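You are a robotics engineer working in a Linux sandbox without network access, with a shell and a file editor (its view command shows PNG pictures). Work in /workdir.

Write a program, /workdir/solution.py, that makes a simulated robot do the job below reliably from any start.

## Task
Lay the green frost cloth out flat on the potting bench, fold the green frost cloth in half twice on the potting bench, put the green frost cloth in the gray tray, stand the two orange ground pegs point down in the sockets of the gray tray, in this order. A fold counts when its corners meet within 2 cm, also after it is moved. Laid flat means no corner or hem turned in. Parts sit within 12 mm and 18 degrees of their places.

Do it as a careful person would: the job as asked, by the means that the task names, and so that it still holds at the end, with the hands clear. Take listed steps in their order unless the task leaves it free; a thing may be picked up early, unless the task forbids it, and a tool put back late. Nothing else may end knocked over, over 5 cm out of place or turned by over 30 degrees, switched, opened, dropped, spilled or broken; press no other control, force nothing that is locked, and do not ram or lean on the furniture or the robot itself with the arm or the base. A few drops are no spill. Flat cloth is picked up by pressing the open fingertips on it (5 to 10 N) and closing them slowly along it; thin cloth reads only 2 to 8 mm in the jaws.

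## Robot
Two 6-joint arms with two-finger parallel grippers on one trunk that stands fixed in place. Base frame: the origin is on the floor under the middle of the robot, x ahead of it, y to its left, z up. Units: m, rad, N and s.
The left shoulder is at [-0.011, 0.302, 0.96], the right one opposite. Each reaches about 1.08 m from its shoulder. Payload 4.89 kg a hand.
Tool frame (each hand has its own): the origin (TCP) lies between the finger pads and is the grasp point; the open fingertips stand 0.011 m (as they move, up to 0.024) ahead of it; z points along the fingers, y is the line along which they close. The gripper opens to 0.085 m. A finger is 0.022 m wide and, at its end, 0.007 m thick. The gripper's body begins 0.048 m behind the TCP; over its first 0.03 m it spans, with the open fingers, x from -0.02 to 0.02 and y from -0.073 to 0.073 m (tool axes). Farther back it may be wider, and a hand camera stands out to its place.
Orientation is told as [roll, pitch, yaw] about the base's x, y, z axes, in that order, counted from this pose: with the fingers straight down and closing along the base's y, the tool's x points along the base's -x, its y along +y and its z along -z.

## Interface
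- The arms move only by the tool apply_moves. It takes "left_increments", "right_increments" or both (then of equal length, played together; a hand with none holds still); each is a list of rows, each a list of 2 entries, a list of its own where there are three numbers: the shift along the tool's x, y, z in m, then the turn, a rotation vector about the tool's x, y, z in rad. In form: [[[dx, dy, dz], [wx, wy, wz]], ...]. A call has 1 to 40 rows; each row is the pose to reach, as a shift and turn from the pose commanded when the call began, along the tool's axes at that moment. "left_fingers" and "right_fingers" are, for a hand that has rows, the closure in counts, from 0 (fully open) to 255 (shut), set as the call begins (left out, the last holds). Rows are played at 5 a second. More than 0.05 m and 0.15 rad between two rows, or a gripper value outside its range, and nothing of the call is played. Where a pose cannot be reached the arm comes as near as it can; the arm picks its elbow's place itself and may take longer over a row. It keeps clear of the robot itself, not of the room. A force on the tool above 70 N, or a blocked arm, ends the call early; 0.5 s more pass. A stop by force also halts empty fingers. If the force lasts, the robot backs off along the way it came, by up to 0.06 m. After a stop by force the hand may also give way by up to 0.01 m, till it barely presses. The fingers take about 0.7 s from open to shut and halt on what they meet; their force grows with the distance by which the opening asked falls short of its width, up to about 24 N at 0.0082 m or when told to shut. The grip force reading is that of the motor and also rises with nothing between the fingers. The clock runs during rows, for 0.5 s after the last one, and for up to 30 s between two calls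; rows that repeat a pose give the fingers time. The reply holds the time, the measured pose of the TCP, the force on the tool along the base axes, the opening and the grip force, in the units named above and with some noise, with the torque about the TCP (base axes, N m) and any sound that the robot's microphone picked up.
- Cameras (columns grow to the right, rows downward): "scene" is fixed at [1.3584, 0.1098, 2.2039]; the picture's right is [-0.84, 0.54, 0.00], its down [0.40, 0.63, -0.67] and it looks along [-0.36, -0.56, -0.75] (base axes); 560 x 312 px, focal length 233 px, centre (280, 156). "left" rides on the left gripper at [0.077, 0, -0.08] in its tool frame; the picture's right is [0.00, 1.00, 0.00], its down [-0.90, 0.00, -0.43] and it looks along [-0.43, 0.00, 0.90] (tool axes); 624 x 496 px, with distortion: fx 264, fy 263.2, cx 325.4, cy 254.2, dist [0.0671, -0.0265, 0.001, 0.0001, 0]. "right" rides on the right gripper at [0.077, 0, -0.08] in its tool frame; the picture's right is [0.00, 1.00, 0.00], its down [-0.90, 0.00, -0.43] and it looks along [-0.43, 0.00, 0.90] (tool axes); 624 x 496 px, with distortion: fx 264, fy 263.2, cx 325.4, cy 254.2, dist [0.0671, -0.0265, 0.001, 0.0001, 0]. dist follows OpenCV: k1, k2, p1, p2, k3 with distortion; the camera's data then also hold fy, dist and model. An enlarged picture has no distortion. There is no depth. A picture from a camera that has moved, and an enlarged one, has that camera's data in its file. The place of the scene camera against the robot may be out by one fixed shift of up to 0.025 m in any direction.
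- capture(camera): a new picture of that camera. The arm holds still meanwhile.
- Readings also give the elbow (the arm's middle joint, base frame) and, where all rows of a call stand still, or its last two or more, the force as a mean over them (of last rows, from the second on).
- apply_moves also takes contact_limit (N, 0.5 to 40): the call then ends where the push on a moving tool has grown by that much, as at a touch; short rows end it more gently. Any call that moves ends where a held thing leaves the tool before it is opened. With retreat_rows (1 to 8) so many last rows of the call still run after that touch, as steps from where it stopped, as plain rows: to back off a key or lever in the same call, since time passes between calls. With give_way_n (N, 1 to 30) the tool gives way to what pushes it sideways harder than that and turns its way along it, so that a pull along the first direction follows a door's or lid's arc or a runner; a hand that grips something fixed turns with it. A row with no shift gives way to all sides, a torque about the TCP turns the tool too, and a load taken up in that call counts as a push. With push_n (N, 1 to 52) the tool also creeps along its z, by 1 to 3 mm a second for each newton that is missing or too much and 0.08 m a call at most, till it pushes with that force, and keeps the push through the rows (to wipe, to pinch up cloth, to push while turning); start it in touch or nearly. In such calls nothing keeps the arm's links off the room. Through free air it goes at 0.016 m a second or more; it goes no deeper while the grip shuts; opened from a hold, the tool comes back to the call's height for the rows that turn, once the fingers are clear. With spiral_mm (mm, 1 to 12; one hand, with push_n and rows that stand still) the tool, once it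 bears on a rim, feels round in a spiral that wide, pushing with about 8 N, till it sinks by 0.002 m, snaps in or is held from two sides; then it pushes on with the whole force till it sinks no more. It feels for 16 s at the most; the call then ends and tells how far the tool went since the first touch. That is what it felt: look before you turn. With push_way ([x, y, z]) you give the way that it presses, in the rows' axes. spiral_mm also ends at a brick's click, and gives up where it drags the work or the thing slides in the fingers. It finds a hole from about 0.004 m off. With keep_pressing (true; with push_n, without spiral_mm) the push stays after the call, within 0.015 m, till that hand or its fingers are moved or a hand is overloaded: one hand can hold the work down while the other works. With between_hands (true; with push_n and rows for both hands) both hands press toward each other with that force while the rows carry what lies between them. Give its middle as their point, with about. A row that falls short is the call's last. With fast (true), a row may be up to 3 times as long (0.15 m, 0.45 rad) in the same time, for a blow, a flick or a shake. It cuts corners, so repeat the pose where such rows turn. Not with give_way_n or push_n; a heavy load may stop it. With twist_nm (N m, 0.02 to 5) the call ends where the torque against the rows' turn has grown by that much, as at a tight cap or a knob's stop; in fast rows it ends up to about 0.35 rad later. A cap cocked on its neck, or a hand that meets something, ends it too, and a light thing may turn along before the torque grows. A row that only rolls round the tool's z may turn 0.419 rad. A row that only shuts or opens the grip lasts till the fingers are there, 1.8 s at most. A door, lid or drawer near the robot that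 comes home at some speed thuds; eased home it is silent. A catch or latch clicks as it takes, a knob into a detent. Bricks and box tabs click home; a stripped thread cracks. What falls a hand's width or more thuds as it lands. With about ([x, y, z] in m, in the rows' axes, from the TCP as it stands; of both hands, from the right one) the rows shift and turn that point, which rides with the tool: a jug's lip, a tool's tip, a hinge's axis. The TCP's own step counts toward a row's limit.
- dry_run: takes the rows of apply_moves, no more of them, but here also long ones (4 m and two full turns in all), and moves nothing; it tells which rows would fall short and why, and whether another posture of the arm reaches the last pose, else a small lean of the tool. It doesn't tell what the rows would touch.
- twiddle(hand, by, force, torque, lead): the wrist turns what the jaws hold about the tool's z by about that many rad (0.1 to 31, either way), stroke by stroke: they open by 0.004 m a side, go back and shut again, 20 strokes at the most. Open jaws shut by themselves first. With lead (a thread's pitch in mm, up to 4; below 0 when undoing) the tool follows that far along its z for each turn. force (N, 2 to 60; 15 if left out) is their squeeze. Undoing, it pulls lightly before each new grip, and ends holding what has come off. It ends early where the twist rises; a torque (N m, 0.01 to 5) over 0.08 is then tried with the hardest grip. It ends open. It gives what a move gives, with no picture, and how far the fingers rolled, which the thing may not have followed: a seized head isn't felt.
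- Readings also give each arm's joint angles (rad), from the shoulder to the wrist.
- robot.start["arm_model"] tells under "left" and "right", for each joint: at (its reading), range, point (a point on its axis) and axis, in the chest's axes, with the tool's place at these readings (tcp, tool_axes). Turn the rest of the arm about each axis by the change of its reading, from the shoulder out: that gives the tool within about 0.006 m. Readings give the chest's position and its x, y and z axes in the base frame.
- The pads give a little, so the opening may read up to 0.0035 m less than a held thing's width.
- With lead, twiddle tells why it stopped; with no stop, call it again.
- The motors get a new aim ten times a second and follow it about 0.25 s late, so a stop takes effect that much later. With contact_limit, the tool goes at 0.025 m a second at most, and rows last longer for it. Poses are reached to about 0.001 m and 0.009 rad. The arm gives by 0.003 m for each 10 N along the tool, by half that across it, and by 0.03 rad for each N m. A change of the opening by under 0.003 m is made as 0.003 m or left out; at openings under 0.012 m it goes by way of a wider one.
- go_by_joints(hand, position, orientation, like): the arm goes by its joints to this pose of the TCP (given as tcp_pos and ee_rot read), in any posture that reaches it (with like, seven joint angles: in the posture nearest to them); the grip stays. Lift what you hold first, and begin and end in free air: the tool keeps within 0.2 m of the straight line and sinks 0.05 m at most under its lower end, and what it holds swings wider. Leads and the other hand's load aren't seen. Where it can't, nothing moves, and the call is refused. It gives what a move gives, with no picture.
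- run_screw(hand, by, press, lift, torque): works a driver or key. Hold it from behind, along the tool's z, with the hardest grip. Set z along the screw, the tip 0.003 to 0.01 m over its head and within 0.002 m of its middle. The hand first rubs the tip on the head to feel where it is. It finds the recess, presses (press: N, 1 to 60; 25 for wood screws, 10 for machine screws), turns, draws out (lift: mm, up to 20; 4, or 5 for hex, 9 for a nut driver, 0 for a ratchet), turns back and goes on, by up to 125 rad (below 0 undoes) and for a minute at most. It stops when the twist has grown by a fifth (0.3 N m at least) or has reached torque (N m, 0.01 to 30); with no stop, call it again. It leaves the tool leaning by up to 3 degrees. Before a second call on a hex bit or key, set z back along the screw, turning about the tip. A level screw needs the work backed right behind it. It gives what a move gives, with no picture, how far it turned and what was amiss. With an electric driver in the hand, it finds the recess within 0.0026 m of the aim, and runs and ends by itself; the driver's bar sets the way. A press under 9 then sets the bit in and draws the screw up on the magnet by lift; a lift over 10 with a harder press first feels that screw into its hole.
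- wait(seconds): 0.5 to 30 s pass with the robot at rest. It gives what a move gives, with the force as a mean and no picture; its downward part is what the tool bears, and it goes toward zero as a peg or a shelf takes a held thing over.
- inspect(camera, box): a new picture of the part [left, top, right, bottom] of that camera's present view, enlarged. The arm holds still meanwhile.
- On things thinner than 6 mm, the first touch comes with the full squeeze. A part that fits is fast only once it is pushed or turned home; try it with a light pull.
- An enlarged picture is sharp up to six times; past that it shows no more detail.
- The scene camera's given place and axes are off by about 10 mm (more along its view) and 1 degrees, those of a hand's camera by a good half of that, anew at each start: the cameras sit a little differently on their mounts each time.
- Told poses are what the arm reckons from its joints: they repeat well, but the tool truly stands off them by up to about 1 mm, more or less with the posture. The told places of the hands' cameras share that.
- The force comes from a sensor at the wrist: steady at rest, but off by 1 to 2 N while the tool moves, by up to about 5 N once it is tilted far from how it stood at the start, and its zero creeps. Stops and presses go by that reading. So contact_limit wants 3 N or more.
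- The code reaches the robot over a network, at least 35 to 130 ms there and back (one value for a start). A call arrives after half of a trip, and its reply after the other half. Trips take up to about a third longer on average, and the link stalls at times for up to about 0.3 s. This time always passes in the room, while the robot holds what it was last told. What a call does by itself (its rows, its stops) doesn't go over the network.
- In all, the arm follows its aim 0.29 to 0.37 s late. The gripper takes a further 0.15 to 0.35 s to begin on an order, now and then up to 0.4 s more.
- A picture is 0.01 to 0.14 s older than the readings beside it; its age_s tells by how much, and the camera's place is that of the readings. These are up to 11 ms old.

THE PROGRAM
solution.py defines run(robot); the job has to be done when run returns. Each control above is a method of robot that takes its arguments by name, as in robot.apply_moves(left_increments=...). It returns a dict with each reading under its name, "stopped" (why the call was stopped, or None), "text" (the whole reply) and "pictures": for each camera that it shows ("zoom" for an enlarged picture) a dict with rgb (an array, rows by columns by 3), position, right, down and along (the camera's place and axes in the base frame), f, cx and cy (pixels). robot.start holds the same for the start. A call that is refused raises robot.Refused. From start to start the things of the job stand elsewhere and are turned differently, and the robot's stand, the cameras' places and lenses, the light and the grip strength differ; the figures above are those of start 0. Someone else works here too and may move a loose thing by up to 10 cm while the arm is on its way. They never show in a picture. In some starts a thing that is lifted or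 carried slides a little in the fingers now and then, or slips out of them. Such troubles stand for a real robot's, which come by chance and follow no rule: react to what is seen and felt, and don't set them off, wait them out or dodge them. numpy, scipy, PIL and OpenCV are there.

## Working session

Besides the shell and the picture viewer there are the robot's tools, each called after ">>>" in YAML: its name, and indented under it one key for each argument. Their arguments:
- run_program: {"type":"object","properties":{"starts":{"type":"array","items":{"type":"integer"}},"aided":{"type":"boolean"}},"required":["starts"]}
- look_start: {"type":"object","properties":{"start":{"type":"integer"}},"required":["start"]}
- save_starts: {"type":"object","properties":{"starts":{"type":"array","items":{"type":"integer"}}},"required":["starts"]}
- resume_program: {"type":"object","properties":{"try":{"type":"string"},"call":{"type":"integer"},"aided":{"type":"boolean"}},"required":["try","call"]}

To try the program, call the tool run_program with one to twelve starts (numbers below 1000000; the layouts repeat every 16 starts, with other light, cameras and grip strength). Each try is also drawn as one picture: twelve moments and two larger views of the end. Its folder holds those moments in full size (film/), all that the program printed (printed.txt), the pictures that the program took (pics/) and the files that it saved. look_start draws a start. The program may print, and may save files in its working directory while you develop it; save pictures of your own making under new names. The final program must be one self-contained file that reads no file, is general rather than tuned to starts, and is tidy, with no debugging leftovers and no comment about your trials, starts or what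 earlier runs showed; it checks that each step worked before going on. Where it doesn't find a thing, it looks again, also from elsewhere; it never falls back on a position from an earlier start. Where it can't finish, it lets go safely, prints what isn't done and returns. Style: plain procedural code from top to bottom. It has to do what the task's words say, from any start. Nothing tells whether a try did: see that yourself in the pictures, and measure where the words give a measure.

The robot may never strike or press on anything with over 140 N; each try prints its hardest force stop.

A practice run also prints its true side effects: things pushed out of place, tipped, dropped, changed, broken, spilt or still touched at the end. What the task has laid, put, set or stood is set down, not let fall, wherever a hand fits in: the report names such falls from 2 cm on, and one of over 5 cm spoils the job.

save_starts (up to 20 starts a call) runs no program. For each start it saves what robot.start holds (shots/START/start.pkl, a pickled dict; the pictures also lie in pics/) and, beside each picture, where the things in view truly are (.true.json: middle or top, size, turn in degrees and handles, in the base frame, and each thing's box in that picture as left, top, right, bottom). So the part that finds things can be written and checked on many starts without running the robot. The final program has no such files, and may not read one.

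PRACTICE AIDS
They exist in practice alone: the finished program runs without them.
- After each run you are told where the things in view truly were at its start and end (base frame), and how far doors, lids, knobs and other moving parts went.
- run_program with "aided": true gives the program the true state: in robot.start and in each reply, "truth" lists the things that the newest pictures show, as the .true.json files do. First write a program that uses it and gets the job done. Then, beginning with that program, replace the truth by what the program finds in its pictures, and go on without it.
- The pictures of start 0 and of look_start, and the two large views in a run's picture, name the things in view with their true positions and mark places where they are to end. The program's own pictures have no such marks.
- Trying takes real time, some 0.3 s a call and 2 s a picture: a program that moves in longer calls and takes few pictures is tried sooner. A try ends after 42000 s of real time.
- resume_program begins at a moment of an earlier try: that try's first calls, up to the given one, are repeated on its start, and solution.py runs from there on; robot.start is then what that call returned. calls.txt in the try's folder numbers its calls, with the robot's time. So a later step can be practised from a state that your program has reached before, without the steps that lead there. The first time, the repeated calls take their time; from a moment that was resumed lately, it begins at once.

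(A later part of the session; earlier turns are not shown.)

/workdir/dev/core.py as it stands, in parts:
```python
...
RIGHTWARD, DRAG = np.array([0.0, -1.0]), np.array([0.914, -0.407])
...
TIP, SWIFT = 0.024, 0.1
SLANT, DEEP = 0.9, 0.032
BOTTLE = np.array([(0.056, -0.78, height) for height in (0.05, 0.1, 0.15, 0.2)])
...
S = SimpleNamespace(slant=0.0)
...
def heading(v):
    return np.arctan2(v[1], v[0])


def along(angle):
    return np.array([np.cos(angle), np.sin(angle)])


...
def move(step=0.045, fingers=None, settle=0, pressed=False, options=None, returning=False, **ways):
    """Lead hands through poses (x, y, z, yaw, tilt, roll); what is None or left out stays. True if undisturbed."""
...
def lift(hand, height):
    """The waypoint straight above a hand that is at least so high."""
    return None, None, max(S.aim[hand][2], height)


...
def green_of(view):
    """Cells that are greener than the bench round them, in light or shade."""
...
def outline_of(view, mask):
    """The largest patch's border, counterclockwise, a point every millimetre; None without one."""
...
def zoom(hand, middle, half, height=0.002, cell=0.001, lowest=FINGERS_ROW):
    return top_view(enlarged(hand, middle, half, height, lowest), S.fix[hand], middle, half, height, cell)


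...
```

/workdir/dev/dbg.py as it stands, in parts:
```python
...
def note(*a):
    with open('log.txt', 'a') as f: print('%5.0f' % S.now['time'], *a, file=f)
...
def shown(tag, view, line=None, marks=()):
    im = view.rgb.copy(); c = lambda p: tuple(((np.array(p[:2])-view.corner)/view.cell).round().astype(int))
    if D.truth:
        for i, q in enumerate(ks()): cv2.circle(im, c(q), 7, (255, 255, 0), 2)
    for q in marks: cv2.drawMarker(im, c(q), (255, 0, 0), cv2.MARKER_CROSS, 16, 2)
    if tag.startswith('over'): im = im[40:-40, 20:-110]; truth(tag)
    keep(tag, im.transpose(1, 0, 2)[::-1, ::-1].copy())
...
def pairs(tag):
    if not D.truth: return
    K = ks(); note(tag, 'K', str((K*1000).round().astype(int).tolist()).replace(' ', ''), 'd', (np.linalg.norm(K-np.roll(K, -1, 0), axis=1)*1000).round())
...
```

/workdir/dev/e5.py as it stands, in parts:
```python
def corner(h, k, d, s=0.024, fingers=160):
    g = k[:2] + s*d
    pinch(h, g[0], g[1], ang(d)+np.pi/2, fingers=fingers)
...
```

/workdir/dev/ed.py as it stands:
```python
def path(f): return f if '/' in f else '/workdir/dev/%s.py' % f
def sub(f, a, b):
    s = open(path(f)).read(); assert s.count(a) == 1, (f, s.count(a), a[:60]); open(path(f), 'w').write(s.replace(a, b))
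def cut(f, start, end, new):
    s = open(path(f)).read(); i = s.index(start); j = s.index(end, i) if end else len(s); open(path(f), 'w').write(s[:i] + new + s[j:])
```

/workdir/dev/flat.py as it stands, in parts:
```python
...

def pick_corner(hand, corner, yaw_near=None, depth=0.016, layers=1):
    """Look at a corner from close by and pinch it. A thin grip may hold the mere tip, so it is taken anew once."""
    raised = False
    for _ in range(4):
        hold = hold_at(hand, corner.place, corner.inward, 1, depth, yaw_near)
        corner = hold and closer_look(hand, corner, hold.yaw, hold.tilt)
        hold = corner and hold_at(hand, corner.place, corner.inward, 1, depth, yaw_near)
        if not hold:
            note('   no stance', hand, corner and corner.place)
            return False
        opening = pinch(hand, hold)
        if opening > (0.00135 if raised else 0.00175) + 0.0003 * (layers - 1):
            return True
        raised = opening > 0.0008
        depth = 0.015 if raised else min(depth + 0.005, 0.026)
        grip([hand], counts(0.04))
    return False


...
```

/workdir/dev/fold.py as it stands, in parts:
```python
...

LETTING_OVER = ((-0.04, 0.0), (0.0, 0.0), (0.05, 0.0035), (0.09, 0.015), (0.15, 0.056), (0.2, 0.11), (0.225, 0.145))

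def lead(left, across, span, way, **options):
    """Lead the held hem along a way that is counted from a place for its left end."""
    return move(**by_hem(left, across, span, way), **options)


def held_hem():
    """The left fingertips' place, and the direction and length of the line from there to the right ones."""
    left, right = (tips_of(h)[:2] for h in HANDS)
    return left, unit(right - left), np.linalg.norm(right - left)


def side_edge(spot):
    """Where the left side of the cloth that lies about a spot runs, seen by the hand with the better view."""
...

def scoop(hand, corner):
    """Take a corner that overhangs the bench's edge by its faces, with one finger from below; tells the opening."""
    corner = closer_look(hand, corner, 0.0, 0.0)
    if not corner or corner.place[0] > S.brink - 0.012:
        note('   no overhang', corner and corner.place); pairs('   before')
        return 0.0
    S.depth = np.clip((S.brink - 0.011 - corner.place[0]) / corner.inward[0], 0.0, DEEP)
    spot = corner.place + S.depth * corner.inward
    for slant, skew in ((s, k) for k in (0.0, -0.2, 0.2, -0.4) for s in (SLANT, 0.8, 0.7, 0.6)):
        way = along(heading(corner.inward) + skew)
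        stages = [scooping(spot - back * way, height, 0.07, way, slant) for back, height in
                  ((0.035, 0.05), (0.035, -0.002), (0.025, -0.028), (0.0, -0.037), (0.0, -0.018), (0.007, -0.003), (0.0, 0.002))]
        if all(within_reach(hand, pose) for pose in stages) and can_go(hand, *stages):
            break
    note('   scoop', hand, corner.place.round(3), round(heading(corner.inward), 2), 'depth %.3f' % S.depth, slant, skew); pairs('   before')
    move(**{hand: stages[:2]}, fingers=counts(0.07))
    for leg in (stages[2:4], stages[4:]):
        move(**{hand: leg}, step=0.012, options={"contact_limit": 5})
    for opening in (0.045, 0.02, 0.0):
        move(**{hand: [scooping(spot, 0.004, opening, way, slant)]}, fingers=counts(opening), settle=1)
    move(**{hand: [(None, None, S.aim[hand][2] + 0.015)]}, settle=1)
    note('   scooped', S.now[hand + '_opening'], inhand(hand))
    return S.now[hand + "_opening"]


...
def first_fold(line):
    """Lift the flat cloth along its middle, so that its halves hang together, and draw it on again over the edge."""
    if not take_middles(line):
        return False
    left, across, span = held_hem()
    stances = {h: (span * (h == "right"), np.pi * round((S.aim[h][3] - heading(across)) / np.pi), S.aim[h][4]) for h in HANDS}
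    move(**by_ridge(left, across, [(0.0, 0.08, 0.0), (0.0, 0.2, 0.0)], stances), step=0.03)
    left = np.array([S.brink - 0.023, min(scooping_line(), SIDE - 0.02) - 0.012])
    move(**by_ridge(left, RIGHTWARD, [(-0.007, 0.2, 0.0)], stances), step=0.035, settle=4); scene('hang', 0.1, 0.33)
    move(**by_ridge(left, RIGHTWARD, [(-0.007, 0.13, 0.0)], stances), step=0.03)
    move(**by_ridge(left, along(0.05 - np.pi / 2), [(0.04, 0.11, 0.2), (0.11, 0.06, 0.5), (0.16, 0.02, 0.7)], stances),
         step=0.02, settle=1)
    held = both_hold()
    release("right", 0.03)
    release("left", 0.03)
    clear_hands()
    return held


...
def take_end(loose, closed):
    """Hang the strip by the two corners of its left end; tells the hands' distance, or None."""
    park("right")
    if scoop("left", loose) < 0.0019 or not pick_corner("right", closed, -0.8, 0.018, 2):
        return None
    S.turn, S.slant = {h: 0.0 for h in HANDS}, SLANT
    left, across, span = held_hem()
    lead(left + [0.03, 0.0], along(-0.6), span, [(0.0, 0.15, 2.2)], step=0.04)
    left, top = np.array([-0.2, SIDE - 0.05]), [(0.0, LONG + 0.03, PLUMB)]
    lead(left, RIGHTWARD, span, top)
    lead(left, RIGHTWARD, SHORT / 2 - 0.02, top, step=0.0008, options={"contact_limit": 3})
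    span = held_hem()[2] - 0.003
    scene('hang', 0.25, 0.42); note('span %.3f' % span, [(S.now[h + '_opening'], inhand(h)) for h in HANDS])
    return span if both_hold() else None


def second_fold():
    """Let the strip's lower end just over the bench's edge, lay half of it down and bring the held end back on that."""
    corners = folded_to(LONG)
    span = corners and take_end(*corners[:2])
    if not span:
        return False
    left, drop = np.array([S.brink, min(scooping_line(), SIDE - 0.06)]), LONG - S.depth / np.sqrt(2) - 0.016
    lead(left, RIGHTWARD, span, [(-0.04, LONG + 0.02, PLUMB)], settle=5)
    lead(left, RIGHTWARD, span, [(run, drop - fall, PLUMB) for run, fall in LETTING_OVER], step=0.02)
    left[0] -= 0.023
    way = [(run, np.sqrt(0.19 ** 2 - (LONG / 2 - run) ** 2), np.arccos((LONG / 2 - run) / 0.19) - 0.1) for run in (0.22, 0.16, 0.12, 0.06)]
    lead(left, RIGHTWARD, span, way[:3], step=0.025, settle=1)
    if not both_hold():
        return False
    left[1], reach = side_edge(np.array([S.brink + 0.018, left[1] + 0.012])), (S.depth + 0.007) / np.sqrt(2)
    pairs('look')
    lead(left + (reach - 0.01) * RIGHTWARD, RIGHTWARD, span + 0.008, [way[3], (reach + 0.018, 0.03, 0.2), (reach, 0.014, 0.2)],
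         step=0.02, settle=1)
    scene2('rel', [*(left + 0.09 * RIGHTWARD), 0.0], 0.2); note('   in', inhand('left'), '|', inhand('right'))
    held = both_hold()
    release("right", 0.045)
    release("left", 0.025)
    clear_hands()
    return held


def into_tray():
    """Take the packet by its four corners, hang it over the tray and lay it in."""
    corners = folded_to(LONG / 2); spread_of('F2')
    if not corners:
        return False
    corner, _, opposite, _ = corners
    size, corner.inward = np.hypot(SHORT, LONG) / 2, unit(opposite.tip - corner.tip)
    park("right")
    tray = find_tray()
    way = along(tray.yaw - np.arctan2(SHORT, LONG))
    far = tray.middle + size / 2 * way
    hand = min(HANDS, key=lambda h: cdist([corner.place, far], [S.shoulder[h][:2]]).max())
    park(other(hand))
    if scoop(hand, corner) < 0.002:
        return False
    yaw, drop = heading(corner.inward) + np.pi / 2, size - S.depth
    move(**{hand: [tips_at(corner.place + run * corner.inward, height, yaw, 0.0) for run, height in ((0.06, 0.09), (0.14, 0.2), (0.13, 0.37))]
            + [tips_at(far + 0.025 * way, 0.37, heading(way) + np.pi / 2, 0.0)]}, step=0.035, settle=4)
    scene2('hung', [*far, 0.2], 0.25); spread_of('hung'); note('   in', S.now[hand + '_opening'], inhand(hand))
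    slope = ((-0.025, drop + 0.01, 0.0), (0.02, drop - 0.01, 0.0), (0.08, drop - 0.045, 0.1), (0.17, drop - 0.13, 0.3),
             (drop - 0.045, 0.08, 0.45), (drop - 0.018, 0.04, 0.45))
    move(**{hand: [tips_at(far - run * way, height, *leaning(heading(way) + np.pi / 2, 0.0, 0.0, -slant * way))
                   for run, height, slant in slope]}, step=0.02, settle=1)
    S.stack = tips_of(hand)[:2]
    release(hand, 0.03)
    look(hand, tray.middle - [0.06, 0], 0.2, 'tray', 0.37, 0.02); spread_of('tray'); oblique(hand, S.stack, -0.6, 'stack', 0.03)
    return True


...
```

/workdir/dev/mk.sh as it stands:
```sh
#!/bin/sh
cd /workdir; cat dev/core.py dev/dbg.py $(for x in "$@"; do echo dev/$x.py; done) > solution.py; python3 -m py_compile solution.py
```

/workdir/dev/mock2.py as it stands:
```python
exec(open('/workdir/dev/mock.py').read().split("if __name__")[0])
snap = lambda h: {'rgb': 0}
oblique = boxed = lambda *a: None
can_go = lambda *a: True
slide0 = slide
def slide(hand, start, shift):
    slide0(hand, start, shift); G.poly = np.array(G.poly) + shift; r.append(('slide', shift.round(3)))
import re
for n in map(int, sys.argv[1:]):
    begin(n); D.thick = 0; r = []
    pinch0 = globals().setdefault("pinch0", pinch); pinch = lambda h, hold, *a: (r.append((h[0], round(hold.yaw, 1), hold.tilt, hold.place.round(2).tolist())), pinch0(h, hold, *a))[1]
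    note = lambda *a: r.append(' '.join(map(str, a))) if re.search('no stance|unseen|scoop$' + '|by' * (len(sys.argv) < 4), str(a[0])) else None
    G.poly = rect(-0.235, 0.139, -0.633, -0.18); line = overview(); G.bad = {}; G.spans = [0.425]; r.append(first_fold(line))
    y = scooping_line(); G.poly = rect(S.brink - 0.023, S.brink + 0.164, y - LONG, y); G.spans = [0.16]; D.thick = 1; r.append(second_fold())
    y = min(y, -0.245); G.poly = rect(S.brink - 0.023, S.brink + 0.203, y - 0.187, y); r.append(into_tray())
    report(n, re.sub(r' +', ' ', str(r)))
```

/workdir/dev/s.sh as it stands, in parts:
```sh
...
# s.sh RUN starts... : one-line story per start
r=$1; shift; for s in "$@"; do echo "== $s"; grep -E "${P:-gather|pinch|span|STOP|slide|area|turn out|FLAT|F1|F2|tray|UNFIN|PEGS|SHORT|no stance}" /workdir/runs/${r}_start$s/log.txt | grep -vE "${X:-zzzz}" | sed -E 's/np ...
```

View /workdir/dev/m.png

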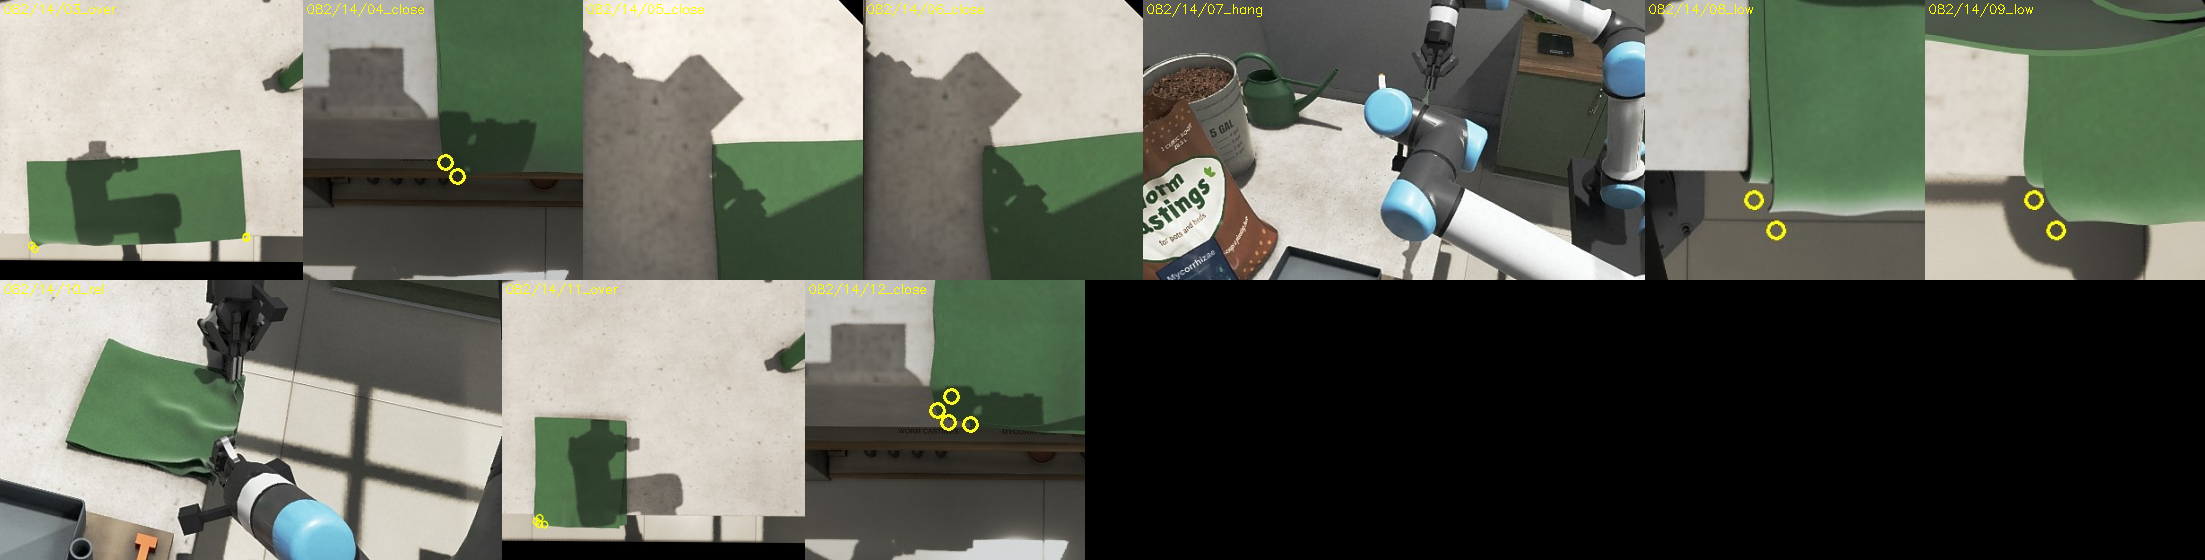

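```bash
cd /workdir; python3 - <<'E'
exec(open('dev/ed.py').read())
cut('fold', 'def scoop(', "    for slant, skew in", '''def scoop(hand, corner, inset):
    """Take a left corner that overhangs the bench's edge by its faces, with one finger from below; tells the opening."""
    above = (*corner.place, 0.125, 0.0, 0.0, 0.0)
    move(**{hand: [lift(hand, 0.12), above]}, step=SWIFT, fingers=0, settle=1)
    view = zoom(hand, corner.place, 0.07, cell=0.0005); shown('close', view)
    line = outline_of(view, green_of(view) * (view.x < S.brink + 0.012))
    if line is None:
        return 0.0
    spot = np.array([S.brink - 0.011, line[:, 1].max() - inset])
    S.beyond = spot[0] - line[line[:, 1] > spot[1] - 0.01, 0].min() + 0.003
    if S.beyond < 0.002:
        note('   no overhang', S.beyond); pairs('   before')
        return 0.0
''')
sub('fold', "way = along(heading(corner.inward) + skew)", "way = along(skew - np.pi / 4)")
sub('fold', "corner.place.round(3), round(heading(corner.inward), 2), 'depth %.3f' % S.depth,", "spot.round(3), 'beyond %.3f' % S.beyond,")
sub('fold', 'scoop("left", loose) < 0.0019 or not pick_corner("right", closed, -0.8, 0.018, 2)', 'scoop("left", loose, INSET) < 0.0019 or not pick_corner("right", closed, -0.8, 0.018)')
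sub('fold', "LONG - S.depth / np.sqrt(2) - 0.016", "LONG - INSET - 0.016")
sub('fold', '''    left[1], reach = side_edge(np.array([S.brink + 0.018, left[1] + 0.012])), (S.depth + 0.007) / np.sqrt(2)
''', '''    left[1] = side_edge(np.array([S.brink + 0.018, left[1] + 0.012])) - S.beyond + 0.004
''')
sub('fold', '''    lead(left + (reach - 0.01) * RIGHTWARD, RIGHTWARD, span + 0.008, [way[3], (reach + 0.018, 0.03, 0.2), (reach, 0.014, 0.2)],
         step=0.02, settle=1)
''', '''    lead(left, RIGHTWARD, span + 0.008, [way[3], (INSET + 0.02, 0.03, 0.2), (INSET + 0.001, 0.014, 0.2)], step=0.02, settle=1)
''')
sub('fold', "scoop(hand, corner) < 0.002", "scoop(hand, corner, 0.02) < 0.002")
sub('fold', "size - S.depth", "size - 0.022")
sub('fold', "(0.16, 0.02, 0.7)", "(0.164, 0.02, 0.7)")
sub('fold', "LETTING_OVER = ", "INSET = 0.015\nLETTING_OVER = ")
sub('fold', "    left, across, span = held_hem()\n    lead(left + [0.03", "    left, across, span = held_hem(); note('   picked span %.3f' % span)\n    lead(left + [0.03")
sub('flat', 'depth=0.016, layers=1):', 'depth=0.016):')
sub('flat', ' + 0.0003 * (layers - 1):', ':')
sub('core', "SLANT, DEEP = 0.9, 0.032", "SLANT = 0.9")
E
sed -i 's/r.append(first_fold(line))/r.append(first_fold(line)); r = r[-1:]/' dev/mock2.py; python3 dev/mock2.py 14 0 1 11 | sed 's/np.float64//g' | cut -c1-250; dev/mk.sh flat fold main; grep -n "scooped" runs/082_start14/log.txt; awk '$2>=353 && $2<=362' runs/082_start14/calls.txt
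```

```text
14 t 131 [True, ' scoop left [-0.291 -0.22 ] beyond 0.015 0.9 0.0', ('r', (-0.8), (0.0), [-0.12, -0.2]), True, ' scoop left [-0.291 -0.265] beyond 0.015 0.9 0.0', True]
0 t 145 [True, ' scoop left [-0.291 -0.22 ] beyond 0.015 0.9 0.0', ('r', (-0.8), (0.0), [-0.12, -0.2]), True, ' scoop right [-0.291 -0.265] beyond 0.015 0.9 0.0', True]
1 t 170 [True, ' scoop left [-0.291 -0.22 ] beyond 0.015 0.9 0.0', ('r', (-0.8), (0.0), [-0.12, -0.2]), True, ' scoop right [-0.291 -0.265] beyond 0.015 0.9 0.0', True]
11 t 140 [True, ' scoop left [-0.291 -0.27 ] beyond 0.015 0.6 0.0', ('r', (-0.8), (0.0), [-0.12, -0.25]), True, ' scoop left [-0.291 -0.275] beyond 0.015 0.7 0.0', True]
     beam left scoop<take_end 0.01 [[-0.28, -0.28, -0.0], [-0.13, -0.8, 0.36]]
     strain left park<clear_hands 0.005 [[-0.16, 0.12, 0.27], [-0.27, -0.48, 0.11]]
     beam left scoop<into_tray 0.011 [[-0.29, -0.28, 0.0], [-0.13, -0.8, 0.36]]
     beamk left scoop<into_tray 0.005 [[-0.29, -0.28, 0.0], [-0.13, -0.8, 0.36]]
12:  296    scooped 0.0022 k0(4,1,-19) k1(8,-0,-21)
27:  375    scooped 0.0 k0(6,17,8) k1(1,25,15) k2(15,19,20) k3(-2,25,26)
177 354.7 s apply_moves
178 359.0 s apply_moves
179 359.1 s inspect
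180 361.4 s apply_moves
181 361.4 s inspect
182 361.5 s dry_run
```

```bash
cd /workdir; ls; ls dev; wc -l dev/*.py solution.py
```

```text
__pycache__
dev
old
pics
runs
shots
solution.py
start0
cal
cal.py
core.py
dbg.py
e1.py
e10.py
e2.py
e3.py
e4.py
e5.py
e6.py
e7.py
e8.py
e9.py
ed.py
exp.txt
flat.py
flat_old.py
fold.py
fold_075.py
fold_077.py
fold_078.py
fold_1h.py
fold_dir.py
fold_old.py
fold_rev.py
geo.py
kin.py
l.sh
left.png
lib0.py
lib1.py
m.png
main.py
main_dir.py
mk.sh
mock.py
mock2.py
montage.py
pegs.py
plan.txt
right.png
s.sh
scene.png
show.py
t1.py
t10.py
t11.py
t12.py
t2.py
t3.py
t4.py
t5.py
t6.py
t7.py
t8.py
t9.py
v.sh
x1.py
x10.py
x11.py
x12.py
x13.py
x14.py
x15.py
x16.py
x17.py
x18.py
x19.py
x2.py
x20.py
x21.py
x22.py
x23.py
x24.py
x25.py
x26.py
x27.py
x3.py
x4.py
x5.py
x6.py
x7.py
x8.py
x9.py
    56 dev/cal.py
   668 dev/core.py
    81 dev/dbg.py
    23 dev/e1.py
    14 dev/e10.py
    14 dev/e2.py
    23 dev/e3.py
    32 dev/e4.py
    39 dev/e5.py
    24 dev/e6.py
    10 dev/e7.py
    33 dev/e8.py
    13 dev/e9.py
     5 dev/ed.py
   423 dev/flat.py
   229 dev/flat_old.py
   225 dev/fold.py
   160 dev/fold_075.py
   195 dev/fold_077.py
   202 dev/fold_078.py
    75 dev/fold_1h.py
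   128 dev/fold_dir.py
    68 dev/fold_old.py
   100 dev/fold_rev.py
    18 dev/geo.py
    30 dev/kin.py
    78 dev/lib0.py
   158 dev/lib1.py
    22 dev/main.py
    33 dev/main_dir.py
    98 dev/mock.py
    16 dev/mock2.py
    17 dev/montage.py
   146 dev/pegs.py
     9 dev/show.py
    16 dev/t1.py
    10 dev/t10.py
     7 dev/t11.py
     9 dev/t12.py
    32 dev/t2.py
    14 dev/t3.py
    15 dev/t4.py
    12 dev/t5.py
    24 dev/t6.py
    16 dev/t7.py
    16 dev/t8.py
     6 dev/t9.py
    24 dev/x1.py
     2 dev/x10.py
     2 dev/x11.py
    49 dev/x12.py
    17 dev/x13.py
    12 dev/x14.py
    21 dev/x15.py
    20 dev/x16.py
    26 dev/x17.py
    34 dev/x18.py
    17 dev/x19.py
    48 dev/x2.py
    27 dev/x20.py
    27 dev/x21.py
     9 dev/x22.py
    48 dev/x23.py
    21 dev/x24.py
    24 dev/x25.py
    36 dev/x26.py
    17 dev/x27.py
    28 dev/x3.py
    38 dev/x4.py
    33 dev/x5.py
    18 dev/x6.py
    18 dev/x7.py
    25 dev/x8.py
    14 dev/x9.py
  1419 solution.py
  5716 total
```

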